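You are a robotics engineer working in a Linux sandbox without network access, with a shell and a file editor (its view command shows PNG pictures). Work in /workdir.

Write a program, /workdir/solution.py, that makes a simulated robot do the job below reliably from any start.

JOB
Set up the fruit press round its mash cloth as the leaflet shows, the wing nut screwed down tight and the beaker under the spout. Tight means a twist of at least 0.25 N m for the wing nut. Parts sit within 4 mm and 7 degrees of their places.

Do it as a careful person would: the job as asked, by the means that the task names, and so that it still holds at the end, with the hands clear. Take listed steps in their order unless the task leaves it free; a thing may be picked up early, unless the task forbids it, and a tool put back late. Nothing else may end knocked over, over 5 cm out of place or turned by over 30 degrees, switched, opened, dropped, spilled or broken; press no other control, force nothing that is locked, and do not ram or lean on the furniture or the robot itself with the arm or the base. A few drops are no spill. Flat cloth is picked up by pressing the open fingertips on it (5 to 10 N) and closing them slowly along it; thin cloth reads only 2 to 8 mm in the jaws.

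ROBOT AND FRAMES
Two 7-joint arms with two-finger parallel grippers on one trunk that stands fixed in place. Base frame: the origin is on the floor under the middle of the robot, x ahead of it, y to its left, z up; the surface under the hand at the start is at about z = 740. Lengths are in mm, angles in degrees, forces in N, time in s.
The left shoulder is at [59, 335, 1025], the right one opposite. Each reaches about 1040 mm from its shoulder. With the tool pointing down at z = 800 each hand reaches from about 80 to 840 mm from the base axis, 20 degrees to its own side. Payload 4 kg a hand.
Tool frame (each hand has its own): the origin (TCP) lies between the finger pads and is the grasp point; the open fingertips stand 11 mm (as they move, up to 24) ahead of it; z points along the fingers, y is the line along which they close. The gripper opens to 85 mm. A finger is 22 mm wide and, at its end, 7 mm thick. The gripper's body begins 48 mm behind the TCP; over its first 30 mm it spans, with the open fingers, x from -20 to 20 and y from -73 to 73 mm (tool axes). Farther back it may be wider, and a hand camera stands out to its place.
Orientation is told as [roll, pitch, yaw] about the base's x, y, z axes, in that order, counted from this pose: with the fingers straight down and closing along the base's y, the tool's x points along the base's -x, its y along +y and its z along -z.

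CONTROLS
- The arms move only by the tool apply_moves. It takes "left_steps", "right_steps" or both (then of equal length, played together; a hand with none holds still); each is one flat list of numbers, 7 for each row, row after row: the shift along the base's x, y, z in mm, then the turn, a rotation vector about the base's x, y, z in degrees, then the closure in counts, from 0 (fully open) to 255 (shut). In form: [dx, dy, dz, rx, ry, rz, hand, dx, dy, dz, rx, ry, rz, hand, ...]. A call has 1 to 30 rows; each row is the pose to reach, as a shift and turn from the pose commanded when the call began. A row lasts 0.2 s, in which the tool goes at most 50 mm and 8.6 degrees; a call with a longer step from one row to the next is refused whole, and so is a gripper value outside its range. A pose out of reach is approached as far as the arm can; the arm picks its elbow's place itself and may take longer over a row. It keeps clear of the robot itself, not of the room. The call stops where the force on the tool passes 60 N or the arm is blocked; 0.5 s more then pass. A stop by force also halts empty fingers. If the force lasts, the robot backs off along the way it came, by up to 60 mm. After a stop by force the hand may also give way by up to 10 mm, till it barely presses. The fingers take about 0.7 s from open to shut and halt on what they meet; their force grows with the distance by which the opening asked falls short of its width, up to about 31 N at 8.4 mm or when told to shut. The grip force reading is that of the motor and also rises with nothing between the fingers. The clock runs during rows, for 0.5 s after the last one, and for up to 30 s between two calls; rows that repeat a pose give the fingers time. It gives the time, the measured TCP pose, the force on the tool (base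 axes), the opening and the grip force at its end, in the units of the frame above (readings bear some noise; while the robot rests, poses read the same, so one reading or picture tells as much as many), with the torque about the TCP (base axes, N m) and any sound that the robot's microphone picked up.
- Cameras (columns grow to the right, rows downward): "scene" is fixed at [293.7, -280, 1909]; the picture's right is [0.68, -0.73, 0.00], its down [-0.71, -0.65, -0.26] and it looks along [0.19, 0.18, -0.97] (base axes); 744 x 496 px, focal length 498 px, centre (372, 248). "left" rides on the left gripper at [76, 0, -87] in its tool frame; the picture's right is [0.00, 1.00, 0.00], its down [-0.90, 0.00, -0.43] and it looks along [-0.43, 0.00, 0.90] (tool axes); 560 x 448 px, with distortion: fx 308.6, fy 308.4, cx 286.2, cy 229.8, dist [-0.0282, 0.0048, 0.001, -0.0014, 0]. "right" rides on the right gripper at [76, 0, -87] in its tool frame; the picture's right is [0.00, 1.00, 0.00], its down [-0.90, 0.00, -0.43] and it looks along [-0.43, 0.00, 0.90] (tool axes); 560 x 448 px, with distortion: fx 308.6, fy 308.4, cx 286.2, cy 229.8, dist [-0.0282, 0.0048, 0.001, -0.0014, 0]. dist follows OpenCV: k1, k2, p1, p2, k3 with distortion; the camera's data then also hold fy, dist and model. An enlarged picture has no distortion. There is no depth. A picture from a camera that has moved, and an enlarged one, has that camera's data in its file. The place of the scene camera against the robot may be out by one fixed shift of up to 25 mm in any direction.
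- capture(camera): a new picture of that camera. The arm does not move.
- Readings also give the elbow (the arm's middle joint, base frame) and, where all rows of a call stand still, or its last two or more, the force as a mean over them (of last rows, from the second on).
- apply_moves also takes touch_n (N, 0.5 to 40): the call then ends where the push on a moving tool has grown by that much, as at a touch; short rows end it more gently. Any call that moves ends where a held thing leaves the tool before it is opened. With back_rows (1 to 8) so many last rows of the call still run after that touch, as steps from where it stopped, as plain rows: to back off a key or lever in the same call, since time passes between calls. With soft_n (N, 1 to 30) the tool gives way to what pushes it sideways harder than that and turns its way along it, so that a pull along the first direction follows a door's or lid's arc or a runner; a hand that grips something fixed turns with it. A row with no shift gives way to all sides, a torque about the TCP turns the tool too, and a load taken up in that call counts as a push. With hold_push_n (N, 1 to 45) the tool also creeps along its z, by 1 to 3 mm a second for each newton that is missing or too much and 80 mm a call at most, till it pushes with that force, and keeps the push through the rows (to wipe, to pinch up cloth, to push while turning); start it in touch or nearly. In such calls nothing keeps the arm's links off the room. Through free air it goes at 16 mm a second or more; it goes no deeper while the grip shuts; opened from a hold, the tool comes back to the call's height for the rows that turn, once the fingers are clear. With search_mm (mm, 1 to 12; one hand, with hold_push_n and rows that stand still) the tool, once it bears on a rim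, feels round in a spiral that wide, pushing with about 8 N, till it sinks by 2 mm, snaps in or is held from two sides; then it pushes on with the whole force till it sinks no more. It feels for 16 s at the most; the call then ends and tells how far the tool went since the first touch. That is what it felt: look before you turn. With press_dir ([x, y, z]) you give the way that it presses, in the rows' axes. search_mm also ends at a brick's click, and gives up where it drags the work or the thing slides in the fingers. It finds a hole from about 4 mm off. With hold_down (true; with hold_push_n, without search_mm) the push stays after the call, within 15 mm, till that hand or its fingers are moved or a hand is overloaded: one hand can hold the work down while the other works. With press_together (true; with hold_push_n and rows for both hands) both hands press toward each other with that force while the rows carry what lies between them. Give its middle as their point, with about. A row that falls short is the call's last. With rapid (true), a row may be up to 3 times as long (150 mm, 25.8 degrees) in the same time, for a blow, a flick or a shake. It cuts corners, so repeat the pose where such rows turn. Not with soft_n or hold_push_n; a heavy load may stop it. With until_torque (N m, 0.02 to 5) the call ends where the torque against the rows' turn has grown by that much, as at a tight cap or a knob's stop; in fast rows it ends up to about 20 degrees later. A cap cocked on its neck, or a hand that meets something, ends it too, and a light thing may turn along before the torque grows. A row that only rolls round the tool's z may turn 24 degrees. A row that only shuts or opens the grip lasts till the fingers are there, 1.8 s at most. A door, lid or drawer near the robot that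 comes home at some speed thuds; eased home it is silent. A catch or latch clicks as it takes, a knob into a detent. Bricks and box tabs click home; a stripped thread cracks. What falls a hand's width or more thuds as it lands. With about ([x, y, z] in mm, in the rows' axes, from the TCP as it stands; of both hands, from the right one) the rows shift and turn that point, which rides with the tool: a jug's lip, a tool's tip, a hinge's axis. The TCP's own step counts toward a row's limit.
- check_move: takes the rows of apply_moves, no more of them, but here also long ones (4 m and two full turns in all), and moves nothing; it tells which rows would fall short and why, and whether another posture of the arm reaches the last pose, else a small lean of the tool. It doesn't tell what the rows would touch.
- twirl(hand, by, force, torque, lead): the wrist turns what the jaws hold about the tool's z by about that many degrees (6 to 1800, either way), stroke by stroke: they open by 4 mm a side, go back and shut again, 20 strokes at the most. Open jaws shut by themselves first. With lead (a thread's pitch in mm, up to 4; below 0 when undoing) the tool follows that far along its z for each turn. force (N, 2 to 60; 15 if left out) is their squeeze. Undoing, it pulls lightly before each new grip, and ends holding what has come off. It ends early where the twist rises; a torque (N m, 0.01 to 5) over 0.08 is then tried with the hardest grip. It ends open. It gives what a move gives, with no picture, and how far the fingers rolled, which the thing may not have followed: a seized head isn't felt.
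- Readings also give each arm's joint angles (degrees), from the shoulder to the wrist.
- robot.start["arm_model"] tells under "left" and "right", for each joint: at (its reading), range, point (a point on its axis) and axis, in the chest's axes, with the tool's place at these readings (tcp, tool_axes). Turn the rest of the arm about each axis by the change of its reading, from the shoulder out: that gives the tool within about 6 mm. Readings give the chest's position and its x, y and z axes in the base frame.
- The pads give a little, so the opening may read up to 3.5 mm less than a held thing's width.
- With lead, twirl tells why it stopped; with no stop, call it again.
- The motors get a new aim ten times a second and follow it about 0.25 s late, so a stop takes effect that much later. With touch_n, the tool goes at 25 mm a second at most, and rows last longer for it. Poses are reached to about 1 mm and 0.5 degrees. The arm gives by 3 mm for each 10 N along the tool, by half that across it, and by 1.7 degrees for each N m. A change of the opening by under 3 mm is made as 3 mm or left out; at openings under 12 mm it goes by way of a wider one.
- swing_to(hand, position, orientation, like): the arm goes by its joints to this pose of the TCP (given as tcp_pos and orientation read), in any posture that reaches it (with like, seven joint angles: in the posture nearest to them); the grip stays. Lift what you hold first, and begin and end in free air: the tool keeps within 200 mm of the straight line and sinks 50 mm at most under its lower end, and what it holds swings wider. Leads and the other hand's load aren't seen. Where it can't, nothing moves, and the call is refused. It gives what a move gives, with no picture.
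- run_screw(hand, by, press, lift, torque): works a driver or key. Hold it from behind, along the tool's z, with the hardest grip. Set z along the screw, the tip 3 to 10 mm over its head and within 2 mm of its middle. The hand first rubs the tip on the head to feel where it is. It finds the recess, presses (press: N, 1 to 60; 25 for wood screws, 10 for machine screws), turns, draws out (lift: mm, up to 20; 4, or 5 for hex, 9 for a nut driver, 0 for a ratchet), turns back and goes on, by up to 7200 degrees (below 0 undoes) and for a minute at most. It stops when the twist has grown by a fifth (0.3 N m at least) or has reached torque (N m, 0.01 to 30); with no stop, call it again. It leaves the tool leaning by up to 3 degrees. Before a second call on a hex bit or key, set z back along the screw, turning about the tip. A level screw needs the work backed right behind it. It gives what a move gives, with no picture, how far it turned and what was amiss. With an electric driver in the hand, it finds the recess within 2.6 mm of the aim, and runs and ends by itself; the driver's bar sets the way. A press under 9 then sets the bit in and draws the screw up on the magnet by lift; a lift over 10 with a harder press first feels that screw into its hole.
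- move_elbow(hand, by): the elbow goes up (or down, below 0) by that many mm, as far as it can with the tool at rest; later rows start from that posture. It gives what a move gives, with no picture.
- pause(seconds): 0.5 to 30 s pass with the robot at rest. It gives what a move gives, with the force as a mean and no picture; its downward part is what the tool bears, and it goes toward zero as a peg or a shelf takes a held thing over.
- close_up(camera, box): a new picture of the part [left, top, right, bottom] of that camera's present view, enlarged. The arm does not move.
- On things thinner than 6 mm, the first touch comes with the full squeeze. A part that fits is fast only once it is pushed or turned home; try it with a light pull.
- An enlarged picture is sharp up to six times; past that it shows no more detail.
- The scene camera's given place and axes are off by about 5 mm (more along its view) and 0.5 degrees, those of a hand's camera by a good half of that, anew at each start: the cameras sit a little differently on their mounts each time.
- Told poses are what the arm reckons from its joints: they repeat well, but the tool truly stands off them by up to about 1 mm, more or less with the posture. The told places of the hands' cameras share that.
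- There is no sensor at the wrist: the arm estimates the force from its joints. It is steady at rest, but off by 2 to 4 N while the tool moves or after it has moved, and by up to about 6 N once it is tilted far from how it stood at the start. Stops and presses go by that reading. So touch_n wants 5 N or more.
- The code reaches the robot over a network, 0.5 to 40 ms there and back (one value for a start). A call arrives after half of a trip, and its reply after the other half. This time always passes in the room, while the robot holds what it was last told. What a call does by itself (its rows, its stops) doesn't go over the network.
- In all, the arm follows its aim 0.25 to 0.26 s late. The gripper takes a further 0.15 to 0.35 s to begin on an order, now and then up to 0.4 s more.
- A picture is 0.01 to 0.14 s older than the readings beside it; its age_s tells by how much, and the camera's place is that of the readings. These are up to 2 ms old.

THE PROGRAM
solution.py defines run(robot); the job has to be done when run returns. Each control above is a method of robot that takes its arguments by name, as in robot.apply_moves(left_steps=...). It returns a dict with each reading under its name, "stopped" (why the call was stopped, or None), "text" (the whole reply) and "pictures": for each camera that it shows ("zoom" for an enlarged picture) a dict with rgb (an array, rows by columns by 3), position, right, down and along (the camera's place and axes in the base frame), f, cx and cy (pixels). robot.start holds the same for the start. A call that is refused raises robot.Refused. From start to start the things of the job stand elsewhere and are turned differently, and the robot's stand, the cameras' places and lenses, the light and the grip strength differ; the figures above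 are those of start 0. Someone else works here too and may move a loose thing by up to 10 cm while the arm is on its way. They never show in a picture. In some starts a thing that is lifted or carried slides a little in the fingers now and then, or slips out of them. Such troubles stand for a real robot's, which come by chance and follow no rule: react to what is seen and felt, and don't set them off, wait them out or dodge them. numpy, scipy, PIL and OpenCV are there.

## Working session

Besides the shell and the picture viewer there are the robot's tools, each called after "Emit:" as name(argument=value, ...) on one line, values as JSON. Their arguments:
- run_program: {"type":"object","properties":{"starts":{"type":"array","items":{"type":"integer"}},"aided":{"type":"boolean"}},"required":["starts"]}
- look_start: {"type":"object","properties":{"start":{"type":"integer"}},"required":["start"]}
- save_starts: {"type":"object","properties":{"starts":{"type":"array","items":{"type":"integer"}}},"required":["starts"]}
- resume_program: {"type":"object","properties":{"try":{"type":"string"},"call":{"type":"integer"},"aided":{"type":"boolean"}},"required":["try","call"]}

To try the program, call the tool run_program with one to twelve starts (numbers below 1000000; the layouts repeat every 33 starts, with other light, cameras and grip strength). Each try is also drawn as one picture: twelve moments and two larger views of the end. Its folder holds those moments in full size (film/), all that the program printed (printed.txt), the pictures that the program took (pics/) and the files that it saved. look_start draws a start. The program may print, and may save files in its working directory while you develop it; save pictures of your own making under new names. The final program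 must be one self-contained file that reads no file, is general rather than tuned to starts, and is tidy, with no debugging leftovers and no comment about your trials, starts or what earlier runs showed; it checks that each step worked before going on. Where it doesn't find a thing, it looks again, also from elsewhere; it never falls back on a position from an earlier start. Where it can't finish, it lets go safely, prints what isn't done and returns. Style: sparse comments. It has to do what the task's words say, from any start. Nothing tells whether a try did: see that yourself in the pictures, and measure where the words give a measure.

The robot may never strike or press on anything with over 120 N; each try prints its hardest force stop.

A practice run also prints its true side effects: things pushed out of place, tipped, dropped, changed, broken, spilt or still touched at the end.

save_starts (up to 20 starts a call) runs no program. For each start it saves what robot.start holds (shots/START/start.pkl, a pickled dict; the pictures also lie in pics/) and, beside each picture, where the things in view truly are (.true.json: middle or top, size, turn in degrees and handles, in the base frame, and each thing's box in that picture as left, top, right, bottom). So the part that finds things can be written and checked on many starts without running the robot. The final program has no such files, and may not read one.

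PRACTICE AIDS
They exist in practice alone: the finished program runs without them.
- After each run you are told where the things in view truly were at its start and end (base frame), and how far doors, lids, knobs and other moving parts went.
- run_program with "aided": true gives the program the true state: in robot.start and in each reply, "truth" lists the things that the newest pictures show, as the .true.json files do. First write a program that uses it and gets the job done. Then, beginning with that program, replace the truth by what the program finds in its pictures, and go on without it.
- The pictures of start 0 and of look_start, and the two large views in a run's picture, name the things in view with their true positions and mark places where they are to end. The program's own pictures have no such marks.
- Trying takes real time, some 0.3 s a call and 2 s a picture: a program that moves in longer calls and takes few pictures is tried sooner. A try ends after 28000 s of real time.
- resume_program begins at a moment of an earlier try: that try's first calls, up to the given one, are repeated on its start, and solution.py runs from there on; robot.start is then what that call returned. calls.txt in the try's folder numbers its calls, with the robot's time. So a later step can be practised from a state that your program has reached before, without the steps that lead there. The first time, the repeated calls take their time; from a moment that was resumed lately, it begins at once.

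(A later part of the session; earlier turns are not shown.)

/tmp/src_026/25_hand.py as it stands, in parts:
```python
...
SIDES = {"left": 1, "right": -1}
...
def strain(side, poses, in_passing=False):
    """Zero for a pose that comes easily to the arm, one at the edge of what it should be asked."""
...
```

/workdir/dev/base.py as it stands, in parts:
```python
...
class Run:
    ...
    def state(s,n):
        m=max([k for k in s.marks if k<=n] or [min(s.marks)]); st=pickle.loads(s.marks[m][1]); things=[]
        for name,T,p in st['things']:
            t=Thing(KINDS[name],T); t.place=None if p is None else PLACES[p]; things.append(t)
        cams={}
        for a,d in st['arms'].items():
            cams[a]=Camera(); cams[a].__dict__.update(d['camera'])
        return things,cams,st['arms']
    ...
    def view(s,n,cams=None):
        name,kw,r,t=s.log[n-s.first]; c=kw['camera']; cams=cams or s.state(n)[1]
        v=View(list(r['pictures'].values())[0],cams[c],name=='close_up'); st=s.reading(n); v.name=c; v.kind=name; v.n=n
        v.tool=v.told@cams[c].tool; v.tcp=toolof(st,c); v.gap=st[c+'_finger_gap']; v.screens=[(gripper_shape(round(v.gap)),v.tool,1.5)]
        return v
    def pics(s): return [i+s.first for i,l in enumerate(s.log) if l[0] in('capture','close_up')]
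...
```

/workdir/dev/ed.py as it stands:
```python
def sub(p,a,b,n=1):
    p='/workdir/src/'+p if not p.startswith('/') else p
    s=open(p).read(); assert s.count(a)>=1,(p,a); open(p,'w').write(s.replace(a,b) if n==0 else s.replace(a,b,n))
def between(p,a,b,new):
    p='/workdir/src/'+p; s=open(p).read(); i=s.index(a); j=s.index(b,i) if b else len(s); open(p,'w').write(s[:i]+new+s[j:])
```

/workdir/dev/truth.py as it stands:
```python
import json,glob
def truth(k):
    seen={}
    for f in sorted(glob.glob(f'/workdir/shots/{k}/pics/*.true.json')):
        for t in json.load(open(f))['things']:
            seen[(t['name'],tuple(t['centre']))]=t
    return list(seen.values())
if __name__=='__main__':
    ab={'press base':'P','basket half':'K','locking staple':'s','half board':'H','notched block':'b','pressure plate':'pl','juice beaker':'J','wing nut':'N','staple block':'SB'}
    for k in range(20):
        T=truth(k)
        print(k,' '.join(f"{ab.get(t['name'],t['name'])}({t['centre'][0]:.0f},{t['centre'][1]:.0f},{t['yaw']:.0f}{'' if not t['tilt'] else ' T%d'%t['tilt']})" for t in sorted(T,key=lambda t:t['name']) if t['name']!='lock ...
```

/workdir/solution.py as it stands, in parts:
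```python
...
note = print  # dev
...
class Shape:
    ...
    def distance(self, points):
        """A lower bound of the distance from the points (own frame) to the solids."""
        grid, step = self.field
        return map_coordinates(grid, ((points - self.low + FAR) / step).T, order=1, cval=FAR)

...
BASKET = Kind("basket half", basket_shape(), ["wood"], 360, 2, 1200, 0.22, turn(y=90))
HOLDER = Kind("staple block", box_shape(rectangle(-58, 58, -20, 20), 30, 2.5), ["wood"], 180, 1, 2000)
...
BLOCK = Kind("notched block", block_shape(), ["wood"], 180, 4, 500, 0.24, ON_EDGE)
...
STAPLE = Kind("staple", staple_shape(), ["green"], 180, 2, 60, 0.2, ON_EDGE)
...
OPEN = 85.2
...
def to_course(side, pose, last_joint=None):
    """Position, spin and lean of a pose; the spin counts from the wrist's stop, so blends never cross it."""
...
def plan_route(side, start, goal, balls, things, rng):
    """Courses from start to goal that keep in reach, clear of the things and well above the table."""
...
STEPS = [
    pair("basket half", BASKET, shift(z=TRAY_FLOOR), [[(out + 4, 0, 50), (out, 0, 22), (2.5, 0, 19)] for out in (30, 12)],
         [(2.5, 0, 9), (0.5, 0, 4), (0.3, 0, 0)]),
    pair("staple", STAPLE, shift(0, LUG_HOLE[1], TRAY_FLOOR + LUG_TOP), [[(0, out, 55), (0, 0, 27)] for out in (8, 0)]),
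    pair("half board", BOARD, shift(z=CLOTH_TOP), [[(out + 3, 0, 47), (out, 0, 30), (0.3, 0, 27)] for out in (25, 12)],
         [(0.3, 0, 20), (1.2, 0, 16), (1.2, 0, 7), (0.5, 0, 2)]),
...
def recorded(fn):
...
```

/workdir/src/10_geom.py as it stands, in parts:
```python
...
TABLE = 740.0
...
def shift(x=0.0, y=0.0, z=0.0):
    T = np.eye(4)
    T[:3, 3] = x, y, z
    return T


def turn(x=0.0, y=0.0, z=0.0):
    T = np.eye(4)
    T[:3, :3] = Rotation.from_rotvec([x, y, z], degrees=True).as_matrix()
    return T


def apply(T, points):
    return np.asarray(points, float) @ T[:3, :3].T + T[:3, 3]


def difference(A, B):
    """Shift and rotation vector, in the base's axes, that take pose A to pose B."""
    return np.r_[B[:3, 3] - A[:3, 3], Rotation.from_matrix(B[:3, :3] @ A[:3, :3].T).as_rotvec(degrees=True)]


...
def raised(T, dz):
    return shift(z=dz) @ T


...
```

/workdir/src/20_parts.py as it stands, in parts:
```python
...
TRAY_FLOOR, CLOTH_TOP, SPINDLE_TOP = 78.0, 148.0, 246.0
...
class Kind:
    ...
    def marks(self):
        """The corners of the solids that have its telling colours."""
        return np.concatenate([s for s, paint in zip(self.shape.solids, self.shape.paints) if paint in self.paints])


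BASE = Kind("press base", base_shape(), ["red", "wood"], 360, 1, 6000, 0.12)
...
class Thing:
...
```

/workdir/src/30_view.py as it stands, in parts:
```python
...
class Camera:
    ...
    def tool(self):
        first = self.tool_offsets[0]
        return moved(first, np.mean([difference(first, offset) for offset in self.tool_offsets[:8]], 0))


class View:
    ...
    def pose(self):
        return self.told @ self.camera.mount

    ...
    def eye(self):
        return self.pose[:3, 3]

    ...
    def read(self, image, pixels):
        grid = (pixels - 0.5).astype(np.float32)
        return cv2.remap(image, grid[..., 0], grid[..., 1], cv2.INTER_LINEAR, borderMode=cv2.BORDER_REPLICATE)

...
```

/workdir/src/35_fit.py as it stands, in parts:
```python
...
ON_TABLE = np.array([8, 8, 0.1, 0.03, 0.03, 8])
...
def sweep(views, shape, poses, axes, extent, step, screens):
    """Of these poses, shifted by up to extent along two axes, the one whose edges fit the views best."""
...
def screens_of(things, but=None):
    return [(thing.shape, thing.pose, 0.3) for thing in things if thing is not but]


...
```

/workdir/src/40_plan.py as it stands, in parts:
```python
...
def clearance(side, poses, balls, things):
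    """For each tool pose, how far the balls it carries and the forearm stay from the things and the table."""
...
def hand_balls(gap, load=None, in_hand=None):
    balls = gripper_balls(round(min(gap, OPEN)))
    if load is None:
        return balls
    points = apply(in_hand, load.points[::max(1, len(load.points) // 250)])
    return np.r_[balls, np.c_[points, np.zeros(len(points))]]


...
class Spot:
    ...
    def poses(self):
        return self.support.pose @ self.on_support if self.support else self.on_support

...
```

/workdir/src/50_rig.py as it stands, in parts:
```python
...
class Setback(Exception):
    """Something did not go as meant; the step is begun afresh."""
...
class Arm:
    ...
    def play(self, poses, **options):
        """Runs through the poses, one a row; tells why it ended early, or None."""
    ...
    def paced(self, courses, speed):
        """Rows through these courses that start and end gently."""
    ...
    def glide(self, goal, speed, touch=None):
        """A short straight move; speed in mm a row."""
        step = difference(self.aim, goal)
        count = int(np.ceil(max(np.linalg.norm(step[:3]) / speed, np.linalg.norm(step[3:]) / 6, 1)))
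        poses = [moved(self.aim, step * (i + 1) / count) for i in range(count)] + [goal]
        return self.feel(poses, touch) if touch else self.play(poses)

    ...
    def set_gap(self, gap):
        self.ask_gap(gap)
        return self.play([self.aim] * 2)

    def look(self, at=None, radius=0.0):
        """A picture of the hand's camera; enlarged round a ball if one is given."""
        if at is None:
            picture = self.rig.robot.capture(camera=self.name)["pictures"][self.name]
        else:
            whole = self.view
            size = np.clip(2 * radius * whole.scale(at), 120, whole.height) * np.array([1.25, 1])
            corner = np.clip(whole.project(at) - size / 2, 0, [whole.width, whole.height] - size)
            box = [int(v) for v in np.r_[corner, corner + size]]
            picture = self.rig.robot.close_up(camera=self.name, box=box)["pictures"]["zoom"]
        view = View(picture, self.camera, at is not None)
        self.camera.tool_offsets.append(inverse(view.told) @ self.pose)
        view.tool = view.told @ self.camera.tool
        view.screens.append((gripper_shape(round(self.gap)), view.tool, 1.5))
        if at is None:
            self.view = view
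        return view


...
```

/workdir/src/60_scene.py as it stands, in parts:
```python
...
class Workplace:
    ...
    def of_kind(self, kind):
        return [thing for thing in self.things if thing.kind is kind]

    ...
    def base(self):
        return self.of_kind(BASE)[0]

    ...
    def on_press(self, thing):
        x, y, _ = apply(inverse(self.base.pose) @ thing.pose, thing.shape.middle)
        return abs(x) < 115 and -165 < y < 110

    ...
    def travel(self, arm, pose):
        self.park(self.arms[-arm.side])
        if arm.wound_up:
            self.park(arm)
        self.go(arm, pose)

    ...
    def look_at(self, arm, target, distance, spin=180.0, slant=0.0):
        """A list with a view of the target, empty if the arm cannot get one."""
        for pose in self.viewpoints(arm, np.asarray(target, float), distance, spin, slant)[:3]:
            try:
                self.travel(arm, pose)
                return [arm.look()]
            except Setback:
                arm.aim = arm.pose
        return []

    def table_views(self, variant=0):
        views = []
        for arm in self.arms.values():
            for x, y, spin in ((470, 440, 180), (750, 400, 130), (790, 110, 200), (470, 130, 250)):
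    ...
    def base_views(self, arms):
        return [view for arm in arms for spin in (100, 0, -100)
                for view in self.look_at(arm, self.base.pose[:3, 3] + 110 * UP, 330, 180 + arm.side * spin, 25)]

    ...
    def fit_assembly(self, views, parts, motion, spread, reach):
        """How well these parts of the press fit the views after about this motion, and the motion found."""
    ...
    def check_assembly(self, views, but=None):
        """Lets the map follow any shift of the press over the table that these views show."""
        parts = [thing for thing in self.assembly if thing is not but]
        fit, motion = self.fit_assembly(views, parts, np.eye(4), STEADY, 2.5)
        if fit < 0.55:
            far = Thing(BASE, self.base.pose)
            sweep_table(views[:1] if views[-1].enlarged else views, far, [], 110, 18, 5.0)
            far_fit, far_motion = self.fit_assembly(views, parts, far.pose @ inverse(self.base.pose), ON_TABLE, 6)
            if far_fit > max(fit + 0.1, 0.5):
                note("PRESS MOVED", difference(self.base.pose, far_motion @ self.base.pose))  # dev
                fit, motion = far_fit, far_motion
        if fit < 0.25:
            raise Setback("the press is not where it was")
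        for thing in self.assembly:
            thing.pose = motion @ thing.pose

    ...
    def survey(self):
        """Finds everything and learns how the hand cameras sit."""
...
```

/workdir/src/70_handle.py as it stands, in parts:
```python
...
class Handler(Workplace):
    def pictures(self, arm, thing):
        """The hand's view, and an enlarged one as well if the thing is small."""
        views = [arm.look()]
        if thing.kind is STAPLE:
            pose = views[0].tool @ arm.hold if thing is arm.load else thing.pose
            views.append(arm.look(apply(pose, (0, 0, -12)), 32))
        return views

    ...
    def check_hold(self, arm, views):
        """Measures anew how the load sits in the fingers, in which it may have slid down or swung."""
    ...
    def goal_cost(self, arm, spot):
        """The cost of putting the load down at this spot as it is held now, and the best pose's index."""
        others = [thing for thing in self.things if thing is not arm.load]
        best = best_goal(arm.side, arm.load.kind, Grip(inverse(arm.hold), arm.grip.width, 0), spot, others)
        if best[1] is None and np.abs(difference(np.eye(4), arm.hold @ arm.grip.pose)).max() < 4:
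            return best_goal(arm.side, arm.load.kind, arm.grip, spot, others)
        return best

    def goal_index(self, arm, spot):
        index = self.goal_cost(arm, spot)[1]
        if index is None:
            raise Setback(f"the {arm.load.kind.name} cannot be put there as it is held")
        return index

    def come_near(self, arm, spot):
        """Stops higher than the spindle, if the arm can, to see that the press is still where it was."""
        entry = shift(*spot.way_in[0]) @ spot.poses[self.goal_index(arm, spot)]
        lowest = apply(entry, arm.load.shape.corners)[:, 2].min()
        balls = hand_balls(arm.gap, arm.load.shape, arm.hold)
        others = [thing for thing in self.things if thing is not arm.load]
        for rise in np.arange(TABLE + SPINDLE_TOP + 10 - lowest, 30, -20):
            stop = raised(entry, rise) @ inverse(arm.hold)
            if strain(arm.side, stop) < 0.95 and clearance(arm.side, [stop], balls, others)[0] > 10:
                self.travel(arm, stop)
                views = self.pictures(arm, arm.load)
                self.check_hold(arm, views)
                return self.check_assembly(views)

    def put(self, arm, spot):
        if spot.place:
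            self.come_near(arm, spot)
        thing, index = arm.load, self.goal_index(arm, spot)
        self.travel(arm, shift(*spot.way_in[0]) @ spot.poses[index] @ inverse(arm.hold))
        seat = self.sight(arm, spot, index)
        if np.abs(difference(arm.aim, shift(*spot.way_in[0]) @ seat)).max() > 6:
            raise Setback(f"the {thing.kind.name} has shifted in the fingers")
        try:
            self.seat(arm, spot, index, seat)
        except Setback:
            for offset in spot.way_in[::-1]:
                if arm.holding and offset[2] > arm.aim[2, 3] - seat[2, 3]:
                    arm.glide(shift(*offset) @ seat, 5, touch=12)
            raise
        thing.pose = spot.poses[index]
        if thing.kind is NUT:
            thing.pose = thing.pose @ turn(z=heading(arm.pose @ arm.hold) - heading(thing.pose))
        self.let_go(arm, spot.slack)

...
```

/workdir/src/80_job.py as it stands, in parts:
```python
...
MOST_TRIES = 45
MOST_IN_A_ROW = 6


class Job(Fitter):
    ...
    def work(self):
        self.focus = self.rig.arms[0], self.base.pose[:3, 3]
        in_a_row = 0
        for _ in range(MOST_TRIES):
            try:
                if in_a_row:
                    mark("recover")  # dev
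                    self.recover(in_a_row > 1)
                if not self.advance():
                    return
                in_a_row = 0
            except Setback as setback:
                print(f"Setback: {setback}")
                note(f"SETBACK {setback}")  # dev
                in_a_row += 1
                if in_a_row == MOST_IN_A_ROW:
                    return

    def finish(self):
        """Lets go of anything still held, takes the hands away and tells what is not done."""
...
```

```bash
cd /workdir; cat > /tmp/e.py <<'E'
exec(open('/workdir/dev/ed.py').read())
between('70_handle.py','    def come_near','        self.travel(arm, shift(*spot.way_in[0])','''    def come_near(self, arm, entry):
        """Stops over this pose of the load, above the spindle if it can, to see that the press is still there."""
        lowest = apply(entry, arm.load.shape.corners)[:, 2].min()
        balls = hand_balls(arm.gap, arm.load.shape, arm.hold)
        others = [thing for thing in self.things if thing is not arm.load]
        for rise in np.arange(TABLE + SPINDLE_TOP + 10 - lowest, 30, -20):
            stop = raised(entry, rise) @ inverse(arm.hold)
            if strain(arm.side, stop) < 0.95 and clearance(arm.side, [stop], balls, others)[0] > 10:
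                self.travel(arm, stop)
                views = self.pictures(arm, arm.load)
                self.check_hold(arm, views)
                self.check_assembly(views)
                return

    def put(self, arm, spot):
        thing, index = arm.load, self.goal_index(arm, spot)
        if spot.place:
            planned = spot.poses[index] @ inverse(arm.hold)
            self.come_near(arm, shift(*spot.way_in[0]) @ spot.poses[index])
            if np.abs(difference(planned, spot.poses[index] @ inverse(arm.hold))).max() > 4:
                index = self.goal_index(arm, spot)
''')
E
python /tmp/e.py; cat > dev/t_moved.py <<'E'
# pretends that the press was elsewhere in the map; uses the views taken before lowering
exec(open('/workdir/dev/base.py').read())
class Fake:
    start={f'{s}_{k}':v for s in SIDES for k,v in (('tcp_pos',[400,0,1000]),('orientation',[0,0,0]))}
rng=np.random.default_rng(0); LINES=[]; note=lambda *a: LINES.append(' '.join(map(str,a)))
for r in sys.argv[2:]:
    R=Run(r); P=R.pics(); out=[]
    for n,(name,_) in R.marks.items():
        if name!='lower': continue
        things,cams,arms=R.state(n); side=[a for a in arms if arms[a]['load'] is not None][0]; load=things[arms[side]['load']]
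        if not any(not t.place and t is load for t in things): continue
        start=max(m for m,(nm,_) in R.marks.items() if nm=='step' and m<n)
        caps=[p for p in P if start<p<=n and R.log[p-R.first][0]=='capture']
        v=R.view(caps[int(sys.argv[1])],cams); load.pose=v.tool@arms[side]['hold']
        job=Job(Fake()); job.things=things; true=job.base.pose.copy()
        d=rng.choice([6,12,25,60,100]); a=rng.uniform(0,7); S=shift(d*np.cos(a),d*np.sin(a))
        for t in job.assembly: t.pose=S@t.pose
        LINES.clear(); t0=time.time()
        try: job.check_assembly([v]); res=f'{np.linalg.norm((job.base.pose-true)[:2,3]):.1f}'
        except Setback: res='LOST'
        out.append(f"{load.kind.name[:5]}:{d}>{res}({'/'.join(l.split(' e')[-1] for l in LINES if 'assembly' in l)})")
    print(r,' '.join(out),f'{time.time()-t0:.1f}s',flush=True)
E
(python dev/t_moved.py 3 028_start9 028_start10 026_start1 > /tmp/l1.txt 2>&1 &); python dev/t_moved.py 3 028_start18 028_start19 026_start16; sleep 5; cat /tmp/l1.txt
```

```text
028_start18 baske:100>0.1(0.13/0.88) baske:60>LOST(0.13/0.23) stapl:6>0.3(0.27/0.83) stapl:6>0.2(0.52/0.86) half :25>0.3(0.17/0.70) half :60>LOST(0.23/0.37) notch:25>0.2(0.20/0.65) notch:100>0.2(0.14/0.67) notch:12>0.2(0.20/0.71) notch:100>LOST(0.14/0.23) press:100>0.2(0.14/0.69) wing :6>0.2(0.28/0.69) beake:6>0.2(0.42/0.61) 1.0s
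028_start19 baske:12>0.4(0.28/0.88) baske:6>0.2(0.35/0.82) stapl:6>0.1(0.45/0.90) stapl:12>0.3(0.22/0.77) half :60>LOST(0.13/0.14) half :100>0.1(0.15/0.69) notch:100>LOST(0.14/0.19) notch:100>0.2(0.14/0.64) notch:60>0.0(0.13/0.62) notch:25>0.1(0.20/0.61) press:60>0.2(0.13/0.64) wing :25>LOST(0.00/0.00) wing :25>24.8(0.57) wing :25>0.3(0.21/0.63) beake:12>0.4(0.24/0.52) 1.3s
026_start16 baske:60>0.5(0.11/0.83) baske:25>0.4(0.23/0.81) stapl:12>0.1(0.23/0.81) stapl:100>0.2(0.11/0.80) half :6>0.6(0.22/0.63) half :6>4.1(0.84) half :12>0.4(0.16/0.61) notch:12>0.4(0.20/0.64) notch:60>0.2(0.10/0.65) notch:12>0.4(0.23/0.62) notch:100>0.3(0.07/0.63) press:60>0.3(0.14/0.71) wing :25>0.5(0.22/0.56) beake:25>0.2(0.19/0.59) 1.5s
028_start9 baske:100>0.2(0.08/0.88) baske:60>LOST(0.19/0.45) stapl:6>0.2(0.26/0.78) stapl:6>0.2(0.49/0.84) stapl:25>0.1(0.18/0.77) half :60>LOST(0.19/0.22) half :25>0.1(0.19/0.66) notch:100>0.1(0.17/0.63) notch:12>0.2(0.16/0.65) notch:100>0.2(0.11/0.67) notch:100>0.1(0.10/0.65) press:6>0.2(0.31/0.75) wing :6>0.2(0.37/0.73) beake:12>0.7(0.26/0.58) 1.5s
028_start10 baske:6>0.3(0.31/0.83) baske:6>0.4(0.31/0.75) stapl:12>0.2(0.22/0.83) stapl:60>0.3(0.13/0.80) half :100>0.1(0.07/0.63) half :100>0.1(0.14/0.58) notch:100>0.4(0.11/0.62) notch:60>0.3(0.14/0.66) notch:25>0.1(0.24/0.69) notch:60>0.5(0.17/0.72) press:25>0.4(0.23/0.67) wing :25>0.2(0.18/0.67) beake:25>0.1(0.26/0.65) 1.2s
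026_start1 baske:12>0.4(0.21/0.83) baske:60>LOST(0.18/0.22) stapl:25>0.1(0.16/0.71) stapl:12>0.2(0.24/0.68) half :100>0.5(0.15/0.68) half :6>0.1(0.29/0.66) notch:6>0.2(0.24/0.66) notch:12>0.3(0.26/0.62) notch:12>0.1(0.20/0.70) notch:60>0.1(0.15/0.64) press:12>0.3(0.27/0.73) wing :100>0.3(0.09/0.70) beake:60>0.2(0.17/0.63) 1.3s
```

```bash
cd /workdir; cat > /tmp/e.py <<'E'
exec(open('/workdir/dev/ed.py').read())
between('60_scene.py','            far = Thing(BASE, self.base.pose)\n','            if far_fit >','''            poses = [shift(x, y) @ self.base.pose @ turn(z=yaw)
                     for x, y, yaw in itertools.product((-75, 0, 75), (-75, 0, 75), range(-18, 19, 6))]
            loads = screens_of([arm.load for arm in self.rig.arms if arm.load])
            far = sweep([view for view in views if not view.enlarged], BASE.shape, poses, np.eye(3)[:2], 36, 4.0, loads)
            far_fit, far_motion = self.fit_assembly(views, parts, far @ inverse(self.base.pose), ON_TABLE, 6)
''')
sub('/workdir/dev/t_moved.py',"job.things=things;","job.things=things; job.rig.arms[0].load=load;")
sub('/workdir/dev/t_moved.py',"if not any(not t.place and t is load for t in things): continue","if any(nm=='lower' and m<n and not any(q=='step' and m<k<n for k,(q,_) in R.marks.items()) for m,(nm,_) in R.marks.items()): continue")
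E
python /tmp/e.py; (python dev/t_moved.py 3 028_start9 028_start10 026_start1 > /tmp/l1.txt 2>&1 &); python dev/t_moved.py 3 028_start18 028_start19 026_start16; sleep 8; cat /tmp/l1.txt
```

```text
028_start18 baske:100>0.1(0.13/0.88) baske:60>LOST(0.13/0.21) stapl:6>0.3(0.27/0.83) stapl:6>0.2(0.52/0.86) half :25>0.3(0.17/0.71) half :60>0.1(0.23/0.72) notch:25>0.2(0.20/0.65) notch:100>0.2(0.14/0.67) notch:12>0.2(0.20/0.70) notch:100>0.2(0.14/0.69) press:100>0.2(0.14/0.69) wing :6>0.2(0.28/0.70) beake:6>0.3(0.42/0.62) 2.0s
028_start19 baske:12>0.4(0.28/0.88) baske:6>0.1(0.35/0.82) stapl:6>0.1(0.45/0.90) stapl:12>0.3(0.22/0.77) half :60>0.1(0.13/0.68) half :100>0.1(0.15/0.69) notch:100>0.2(0.14/0.59) notch:100>LOST(0.14/0.28) notch:60>0.1(0.13/0.59) notch:25>0.1(0.20/0.61) press:60>0.2(0.13/0.64) wing :25>LOST(0.00/0.00) wing :25>24.8(0.57) wing :25>0.2(0.21/0.64) beake:12>0.2(0.24/0.54) 1.7s
026_start16 baske:60>0.5(0.11/0.83) baske:25>LOST(0.23/0.42) stapl:12>0.1(0.23/0.82) stapl:100>0.2(0.11/0.80) half :6>0.6(0.22/0.65) half :6>4.1(0.84) half :12>0.3(0.16/0.62) notch:12>0.4(0.20/0.64) notch:60>0.2(0.10/0.65) notch:12>0.4(0.23/0.62) notch:100>0.2(0.07/0.67) press:60>0.3(0.14/0.71) wing :25>0.3(0.22/0.71) beake:25>0.2(0.19/0.59) 2.3s
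028_start9 baske:100>0.2(0.08/0.88) baske:60>0.2(0.19/0.77) stapl:6>0.2(0.26/0.79) stapl:6>0.2(0.49/0.84) stapl:25>0.1(0.18/0.78) half :60>0.1(0.19/0.66) half :25>0.1(0.19/0.66) notch:100>0.1(0.17/0.63) notch:12>0.2(0.16/0.66) notch:100>0.2(0.11/0.67) notch:100>0.1(0.10/0.65) press:6>0.2(0.31/0.75) wing :6>0.2(0.37/0.73) beake:12>0.3(0.26/0.64) 2.8s
028_start10 baske:6>0.3(0.31/0.83) baske:6>0.4(0.31/0.75) stapl:12>0.2(0.22/0.83) stapl:60>0.3(0.13/0.81) half :100>0.1(0.07/0.64) half :100>0.1(0.14/0.57) notch:100>0.4(0.11/0.61) notch:60>0.3(0.14/0.65) notch:25>0.1(0.24/0.71) notch:60>0.5(0.17/0.72) press:25>0.4(0.23/0.67) wing :25>0.3(0.18/0.66) beake:25>0.1(0.26/0.65) 2.4s
026_start1 baske:12>0.4(0.21/0.83) baske:60>LOST(0.18/0.27) stapl:25>0.1(0.16/0.71) stapl:12>0.2(0.24/0.68) half :100>0.4(0.15/0.68) half :6>0.1(0.29/0.67) notch:6>0.1(0.24/0.66) notch:12>0.3(0.26/0.63) notch:12>0.1(0.20/0.70) notch:60>0.1(0.15/0.65) press:12>0.3(0.27/0.70) wing :100>0.3(0.09/0.69) beake:60>0.2(0.17/0.63) 2.4s
```

```bash
cd /workdir; cat > /tmp/e.py <<'E'
exec(open('/workdir/dev/ed.py').read())
sub('70_handle.py','''                self.check_assembly(views)
                return
''','''                try:
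                    return self.check_assembly(views)
                except Setback:
                    return self.check_assembly(self.base_views([arm]))
''')
sub('50_rig.py','''        if at is None:
            self.view = view
        return view
''','''        if at is None:
            self.view = view
        return view
''')
sub('60_scene.py','''                self.travel(arm, pose)
                return [arm.look()]
            except Setback:
                arm.aim = arm.pose
''','''                self.travel(arm, pose)
            except Setback:
                arm.aim = arm.pose
                continue
            view = arm.look()
            if arm.load:
                view.screens.append((arm.load.shape, view.tool @ arm.hold, 2.0))
            return [view]
''')
sub('80_job.py','MOST_IN_A_ROW = 6\n','MOST_IN_A_ROW = 6\nMOST_SECONDS = 8000\n')
sub('80_job.py','if in_a_row == MOST_IN_A_ROW:','if in_a_row == MOST_IN_A_ROW or self.rig.readings["clock"] > MOST_SECONDS:')
E
python /tmp/e.py; cat > dev/e9.py <<'E'
MOST_TRIES=90; MOST_SECONDS=4500; MOST_IN_A_ROW=4
P_DROP,P_MOVE,P_PRESS=0.36,0.22,0.12
class Dropper(Job):
    fates={}
    def fate(self,places):
        key=(places[0].name,len(places))
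        if key not in self.fates:
            rng=self.dice; u=rng.uniform(); w=0.5 if places[0].kind is BLOCK else 1.4 if len(STEPS[[p[0].name for p in STEPS].index(key[0])])==1 else 1
            self.fates[key]='drop' if u<w*P_DROP else 'move' if u<w*(P_DROP+P_MOVE) else 'press' if u<w*(P_DROP+P_MOVE+P_PRESS) else None
        return key
    def fake(self,group,lo=25,hi=100):
        for _ in range(200):
            a=self.dice.uniform(0,7); S=shift(*(self.dice.uniform(lo,hi)*np.array([np.cos(a),np.sin(a)])))
            if all(o.shape.distance(apply(inverse(o.pose)@S@t.pose,t.shape.points)).min()>8 for t in group for o in self.things if o not in group) and 380<(S@group[0].pose)[0,3]<770:
                for t in group: t.pose=S@t.pose
                note(f"TEST MOVE {group[0].kind.name} by {S[:2,3]} from {(inverse(S)@group[0].pose)[:2,3]}"); return
    def choose(self,places):
        self.key=key=self.fate(places); f=self.fates[key]
        if f=='press': self.fates[key]=None; self.fake(self.assembly)
        move=super().choose(places)
        if f=='move':
            self.fates[key]=None; t=move.thing
            if not t.place: self.fake(self.of_kind(HOLDER)+[s for s in self.of_kind(STAPLE) if not s.place] if t.kind is STAPLE else [t])
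            move=super().choose(places)
        return move
    def drop(self,arm):
        self.fates[self.key]=None
        arm.set_gap(min(arm.grip.width+(12 if arm.load.kind is BASKET else 7),OPEN)); arm.set_gap(0)
        note(f"TEST DROP {arm.load.kind.name} at {(arm.pose@arm.hold)[:3,3]}")
        raise Setback('test drop')
    def lift(self,arm,spot):
        if self.fates[self.key]=='drop' and self.dice.uniform()<0.35:
            arm.glide(raised(arm.aim,self.dice.uniform(20,45)),5); self.drop(arm)
        super().lift(arm,spot)
    def put(self,arm,spot):
        if self.fates[self.key]=='drop':
            index=self.goal_cost(arm,spot)[1]
            pose=shift(*spot.way_in[0])@spot.poses[index]@inverse(arm.hold)
            route=plan_route(arm.side,arm.course,to_course(arm.side,pose),hand_balls(arm.gap,arm.load.shape,arm.hold),[t for t in self.things if t is not arm.load],self.rng)
            rows=arm.paced(route,32)
            way=np.cumsum([np.linalg.norm(difference(a,b)[:3]) for a,b in zip([arm.aim]+rows,rows)])
            off=[not self.on_press(Thing(arm.load.kind,r@arm.hold)) for r in rows]
            n=max(1,min(np.searchsorted(way,self.dice.uniform(5,200)),off.index(False)-2 if False in off else 99))
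            arm.play(rows[:n]); self.drop(arm)
        return super().put(arm,spot)
def exp(robot):
    job=Dropper(robot); job.dice=np.random.default_rng(int(abs(job.rig.arms[0].pose[0,3]*1000))+SALT)
    if 'STATE' not in globals(): job.survey()
    job.work(); job.finish()
SALT=1
run=recorded(exp)
E
dev/mk.sh dev/e9.py; python -c "import ast;ast.parse(open('solution.py').read())"; python -m pyflakes solution.py 2>/dev/null | head; timeout 500 python dev/t_survey.py 028_start18 028_start9 | cut -c1-200; timeout 200 python dev/t_plan.py 9
```

```text
028_start18 missing [] bad [] base [array([ 0.06, -0.51])] [0.88, 0.89, 0.88, 0.91, 0.9, 0.85] 49s
028_start9 missing [] bad [] base [array([ 0.43, -0.39])] [0.89, 0.88, 0.8, 0.91, 0.9, 0.88] 40s
9 bas:L0.4/24 bas:L0.9/24 sta:R0.7/16 sta:L2.7/24 sta:R0.8/8 hal:L1.8/8 hal:R1.9/16 low:L1.4/24 low:R3.5/40 upp:L0.9/12 upp:R1.6/16 pre:R1.3/24 win:R0.8/24 bea:R0.7/24 span 20 1.2 38s
```

Emit:
run_program(starts=[12,3,5,7,13,15])

```text
start 12: the program ran to its end; ended at 1069 s after 475 calls; force stops 0; side effects: none; picture: runs/029_start12/film.png
truly, at the start (base frame, mm): press base middle [566.0, -26.0, 863.0], turned -85.0 degrees; basket half middle [753.0, 201.0, 786.0], turned -82.0 degrees; locking staple middle [616.0, -216.0, 767.0], turned -61.0 degrees; basket half middle [677.0, 432.0, 786.0], turned -165.0 degrees; locking staple middle [647.0, -272.0, 767.0], turned -61.0 degrees; half board middle [414.0, 219.0, 753.0], turned -178.0 degrees; half board middle [526.0, 218.0, 753.0], turned -5.0 degrees; notched block middle [370.0, -110.0, 750.0], turned 73.0 degrees; notched block middle [400.0, -294.0, 750.0], turned 36.0 degrees; notched block middle [681.0, -431.0, 750.0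], turned -4.0 degrees; notched block middle [419.0, -359.0, 750.0], turned 180.0 degrees; pressure plate middle [550.0, -503.0, 750.0], turned -90.0 degrees; juice beaker middle [580.0, -417.0, 766.0], turned -87.0 degrees; wing nut middle [520.0, -279.0, 755.0], turned -66.0 degrees; staple block middle [631.0, -244.0, 755.0], turned -61.0 degrees
truly, at the end (base frame, mm): press base middle [566.0, -26.0, 863.0], turned -85.0 degrees; basket half middle [596.0, -56.0, 864.0], turned -85.0 degrees; locking staple middle [516.0, -30.0, 899.0], turned -85.0 degrees; basket half middle [590.0, 9.0, 864.0], turned 95.0 degrees; locking staple middle [647.0, -272.0, 767.0], turned -61.0 degrees; half board middle [414.0, 219.0, 753.0], turned -178.0 degrees; half board middle [526.0, 218.0, 753.0], turned -5.0 degrees; notched block middle [370.0, -110.0, 750.0], turned 73.0 degrees; notched block middle [400.0, -294.0, 750.0], turned 36.0 degrees; notched block middle [681.0, -431.0, 750.0], turned -4.0 degrees; notched block middle [419.0, -359.0, 750.0], turned 180.0 degrees; pressure plate middle [550.0, -503.0, 750.0], turned -90.0 degrees; wing nut middle [520.0, -279.0, 755.0], turned -66.0 degrees
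Setback: the staple is not where it was
Setback: no staple is in sight
Setback: no staple is in sight
Setback: no staple is in sight
Setback: the staple cannot be brought to its place
Not done: staple, half board, half board, lower block, lower block, upper block, upper block, pressure plate, wing nut, beaker, tightening the wing nut
MB 446 calls 475 real time 1283 cpu 313

start 3: the program ran to its end; ended at 1273 s after 544 calls; force stops 0; side effects: none; picture: runs/029_start3/film.png
truly, at the start (base frame, mm): press base middle [643.0, 11.0, 863.0], turned -89.0 degrees; basket half middle [722.0, 201.0, 786.0], turned -82.0 degrees; locking staple middle [646.0, -183.0, 767.0], turned -127.0 degrees; basket half middle [754.0, 351.0, 786.0], turned 38.0 degrees; locking staple middle [608.0, -233.0, 767.0], turned -127.0 degrees; half board middle [450.0, -38.0, 753.0], turned 12.0 degrees; half board middle [497.0, 303.0, 753.0], turned 75.0 degrees; notched block middle [481.0, -145.0, 750.0], turned 178.0 degrees; notched block middle [530.0, -217.0, 750.0], turned -71.0 degrees; notched block middle [499.0, -321.0, 750.0], turned 131.0 degrees; notched block middle [732.0, -372.0, 750.0], turned 24.0 degrees; pressure plate middle [539.0, -425.0, 750.0], turned -24.0 degrees; juice beaker middle [854.0, -68.0, 766.0], turned -165.0 degrees; wing nut middle [629.0, -302.0, 755.0], turned 5.0 degrees; staple block middle [627.0, -208.0, 755.0], turned -127.0 degrees
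truly, at the end (base frame, mm): press base middle [643.0, 11.0, 863.0], turned -89.0 degrees; basket half middle [672.0, -21.0, 864.0], turned -88.0 degrees; locking staple middle [647.0, -183.0, 767.0], turned -127.0 degrees; basket half middle [671.0, 44.0, 864.0], turned 91.0 degrees; locking staple middle [594.0, 10.0, 899.0], turned -89.0 degrees; half board middle [450.0, -38.0, 753.0], turned 12.0 degrees; half board middle [497.0, 303.0, 753.0], turned 75.0 degrees; notched block middle [481.0, -145.0, 750.0], turned 178.0 degrees; notched block middle [530.0, -217.0, 750.0], turned -71.0 degrees; notched block middle [499.0, -321.0, 750.0], turned 131.0 degrees; notched block middle [732.0, -372.0, 750.0], turned 24.0 degrees; pressure plate middle [539.0, -425.0, 750.0], turned -24.0 degrees; juice beaker middle [854.0, -68.0, 766.0], turned -165.0 degrees; wing nut middle [629.0, -302.0, 755.0], turned 5.0 degrees
Setback: the basket half is not where it was
Setback: the basket half is not where it was
Setback: the staple is not where it was
Setback: no staple is in sight
Setback: no staple is in sight
Setback: no staple is in sight
Setback: no staple is in sight
Not done: staple, half board, half board, lower block, lower block, upper block, upper block, pressure plate, wing nut, beaker, tightening the wing nut
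MB 452 calls 544 real time 1561 cpu 395

start 5: the program ran to its end; ended at 1479 s after 684 calls; force stops 0; side effects: none; picture: runs/029_start5/film.png
truly, at the start (base frame, mm): press base middle [612.0, -41.0, 863.0], turned -94.0 degrees; basket half middle [603.0, 150.0, 786.0], turned -87.0 degrees; locking staple middle [578.0, -217.0, 767.0], turned -103.0 degrees; basket half middle [716.0, 306.0, 786.0], turned -44.0 degrees; locking staple middle [564.0, -280.0, 767.0], turned -103.0 degrees; half board middle [387.0, 118.0, 753.0], turned -16.0 degrees; half board middle [495.0, 364.0, 753.0], turned -136.0 degrees; notched block middle [416.0, -199.0, 750.0], turned 64.0 degrees; notched block middle [668.0, -269.0, 750.0], turned -62.0 degrees; notched block middle [490.0, -243.0, 750.0], turned 133.0 degrees; notched block middle [378.0, -520.0, 750.0], turned 100.0 degrees; pressure plate middle [516.0, -497.0, 750.0], turned 67.0 degrees; juice beaker middle [424.0, -394.0, 766.0], turned -14.0 degrees; wing nut middle [617.0, -531.0, 755.0], turned 74.0 degrees; staple block middle [571.0, -248.0, 755.0], turned -103.0 degrees
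truly, at the end (base frame, mm): press base middle [613.0, -40.0, 863.0], turned -93.0 degrees; basket half middle [642.0, -8.0, 864.0], turned 87.0 degrees; locking staple middle [715.0, -45.0, 899.0], turned -95.0 degrees; basket half middle [638.0, -74.0, 864.0], turned -92.0 degrees; locking staple middle [564.0, -38.0, 899.0], turned -94.0 degrees; half board middle [639.0, -69.0, 901.0], turned -94.0 degrees; half board middle [642.0, -13.0, 901.0], turned 87.0 degrees; notched block middle [641.0, -17.0, 932.0], turned 177.0 degrees; notched block middle [664.0, -43.0, 918.0], turned 86.0 degrees; notched block middle [617.0, -40.0, 918.0], turned 87.0 degrees; notched block middle [639.0, -65.0, 932.0], turned -3.0 degrees; pressure plate middle [640.0, -41.0, 952.0], turned -10.0 degrees; juice beaker middle [515.0, -34.0, 780.0], turned -10.0 degrees; wing nut middle [640.0, -41.0, 977.0], turned -38.0 degrees
Setback: the basket half is not where it was
Setback: the staple is not where it was
Setback: the half board is not where it was
Setback: the half board is not where it was
Setback: the notched block is not where it was
Setback: the pressure plate is not where it was
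Setback: test drop
Setback: test drop
Setback: the hand was caught on its way out
The fruit press is set up.
MB 452 calls 684 real time 1891 cpu 312

start 7: the program ran to its end; ended at 640 s after 252 calls; force stops 0; side effects: none; picture: runs/029_start7/film.png
truly, at the start (base frame, mm): press base middle [637.0, 91.0, 863.0], turned -94.0 degrees; basket half middle [647.0, 295.0, 786.0], turned 112.0 degrees; locking staple middle [746.0, -93.0, 767.0], turned -115.0 degrees; basket half middle [680.0, 475.0, 786.0], turned -100.0 degrees; locking staple middle [719.0, -151.0, 767.0], turned -115.0 degrees; half board middle [483.0, 283.0, 753.0], turned -95.0 degrees; half board middle [471.0, 464.0, 753.0], turned -150.0 degrees; notched block middle [416.0, 154.0, 750.0], turned 49.0 degrees; notched block middle [439.0, 59.0, 750.0], turned -88.0 degrees; notched block middle [437.0, -124.0, 750.0], turned 30.0 degrees; notched block middle [463.0, -216.0, 750.0], turned -24.0 degrees; pressure plate middle [472.0, -334.0, 750.0], turned -85.0 degrees; juice beaker middle [555.0, -122.0, 766.0], turned 5.0 degrees; wing nut middle [601.0, -216.0, 755.0], turned 151.0 degrees
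truly, at the end (base frame, mm): 
Setback: test drop
Setback: test drop
Setback: the staple cannot be brought to its place
Setback: the staple cannot be brought to its place
Setback: the staple cannot be brought to its place
Setback: the staple cannot be brought to its place
Not done: staple, half board, half board, lower block, lower block, upper block, upper block, pressure plate, wing nut, beaker, tightening the wing nut
MB 447 calls 252 real time 985 cpu 326

start 13: the program ran to its end; ended at 1595 s after 746 calls; force stops 0; side effects: none; picture: runs/029_start13/film.png
truly, at the start (base frame, mm): press base middle [628.0, -22.0, 863.0], turned -93.0 degrees; basket half middle [481.0, 229.0, 786.0], turned -92.0 degrees; locking staple middle [692.0, -186.0, 767.0], turned -92.0 degrees; basket half middle [684.0, 345.0, 786.0], turned 180.0 degrees; locking staple middle [689.0, -250.0, 767.0], turned -92.0 degrees; half board middle [500.0, 339.0, 753.0], turned 53.0 degrees; half board middle [349.0, 409.0, 753.0], turned -163.0 degrees; notched block middle [436.0, -1.0, 750.0], turned -77.0 degrees; notched block middle [421.0, -381.0, 750.0], turned -10.0 degrees; notched block middle [597.0, -273.0, 750.0], turned 121.0 degrees; notched block middle [743.0, -279.0, 750.0], turned 95.0 degrees; pressure plate middle [463.0, -227.0, 750.0], turned -121.0 degrees; juice beaker middle [520.0, -344.0, 766.0], turned -149.0 degrees; wing nut middle [556.0, -503.0, 755.0], turned -176.0 degrees; staple block middle [690.0, -218.0, 755.0], turned -92.0 degrees
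truly, at the end (base frame, mm): press base middle [628.0, -22.0, 863.0], turned -93.0 degrees; basket half middle [654.0, -56.0, 864.0], turned -93.0 degrees; locking staple middle [732.0, -28.0, 899.0], turned -92.0 degrees; basket half middle [657.0, 10.0, 864.0], turned 87.0 degrees; locking staple middle [580.0, -20.0, 899.0], turned -92.0 degrees; half board middle [657.0, 5.0, 901.0], turned 87.0 degrees; half board middle [654.0, -52.0, 901.0], turned -93.0 degrees; notched block middle [632.0, -22.0, 918.0], turned 87.0 degrees; notched block middle [655.0, -47.0, 932.0], turned 178.0 degrees; notched block middle [680.0, -24.0, 918.0], turned -93.0 degrees; notched block middle [657.0, 1.0, 932.0], turned 177.0 degrees; pressure plate middle [656.0, -24.0, 952.0], turned 97.0 degrees; juice beaker middle [480.0, -204.0, 766.0], turned 105.0 degrees; wing nut middle [655.0, -23.0, 977.0], turned -67.0 degrees
Setback: the basket half is not where it was
Setback: the half board is not where it was
Setback: the notched block is not where it was
Setback: test drop
Setback: test drop
Setback: test drop
Setback: test drop
Setback: no beaker is in sight
Setback: no beaker is in sight
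Setback: no beaker is in sight
Not done: beaker
MB 486 calls 746 real time 2144 cpu 358

start 15: the program ran to its end; ended at 1265 s after 612 calls; force stops 0; side effects: none; picture: runs/029_start15/film.png
truly, at the start (base frame, mm): press base middle [630.0, 71.0, 863.0], turned -96.0 degrees; basket half middle [545.0, 252.0, 786.0], turned -93.0 degrees; locking staple middle [637.0, -181.0, 767.0], turned -104.0 degrees; basket half middle [637.0, 372.0, 786.0], turned 82.0 degrees; locking staple middle [621.0, -243.0, 767.0], turned -104.0 degrees; half board middle [399.0, 95.0, 753.0], turned 55.0 degrees; half board middle [487.0, 394.0, 753.0], turned -173.0 degrees; notched block middle [485.0, -109.0, 750.0], turned -1.0 degrees; notched block middle [558.0, -188.0, 750.0], turned -74.0 degrees; notched block middle [571.0, -367.0, 750.0], turned -60.0 degrees; notched block middle [697.0, -338.0, 750.0], turned 162.0 degrees; pressure plate middle [405.0, -410.0, 750.0], turned -65.0 degrees; juice beaker middle [447.0, -223.0, 766.0], turned -19.0 degrees; wing nut middle [717.0, -152.0, 755.0], turned 80.0 degrees; staple block middle [629.0, -212.0, 755.0], turned -104.0 degrees
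truly, at the end (base frame, mm): press base middle [630.0, 71.0, 863.0], turned -96.0 degrees; basket half middle [654.0, 36.0, 864.0], turned -97.0 degrees; locking staple middle [733.0, 60.0, 899.0], turned -97.0 degrees; basket half middle [662.0, 102.0, 864.0], turned 83.0 degrees; locking staple middle [582.0, 78.0, 899.0], turned -97.0 degrees; half board middle [654.0, 41.0, 901.0], turned -97.0 degrees; half board middle [661.0, 96.0, 901.0], turned 84.0 degrees; notched block middle [634.0, 71.0, 918.0], turned 83.0 degrees; notched block middle [660.0, 93.0, 932.0], turned -7.0 degrees; notched block middle [681.0, 66.0, 918.0], turned 84.0 degrees; notched block middle [656.0, 45.0, 932.0], turned 174.0 degrees; pressure plate middle [658.0, 68.0, 952.0], turned 34.0 degrees; juice beaker middle [533.0, 82.0, 780.0], turned 7.0 degrees; wing nut middle [657.0, 68.0, 977.0], turned -29.0 degrees
Setback: test drop
Setback: test drop
Setback: the pressure plate is not where it was
Setback: test drop
Setback: the wing nut is not where it was
Setback: the beaker is not where it was
The fruit press is set up.
MB 452 calls 612 real time 1573 cpu 212
```

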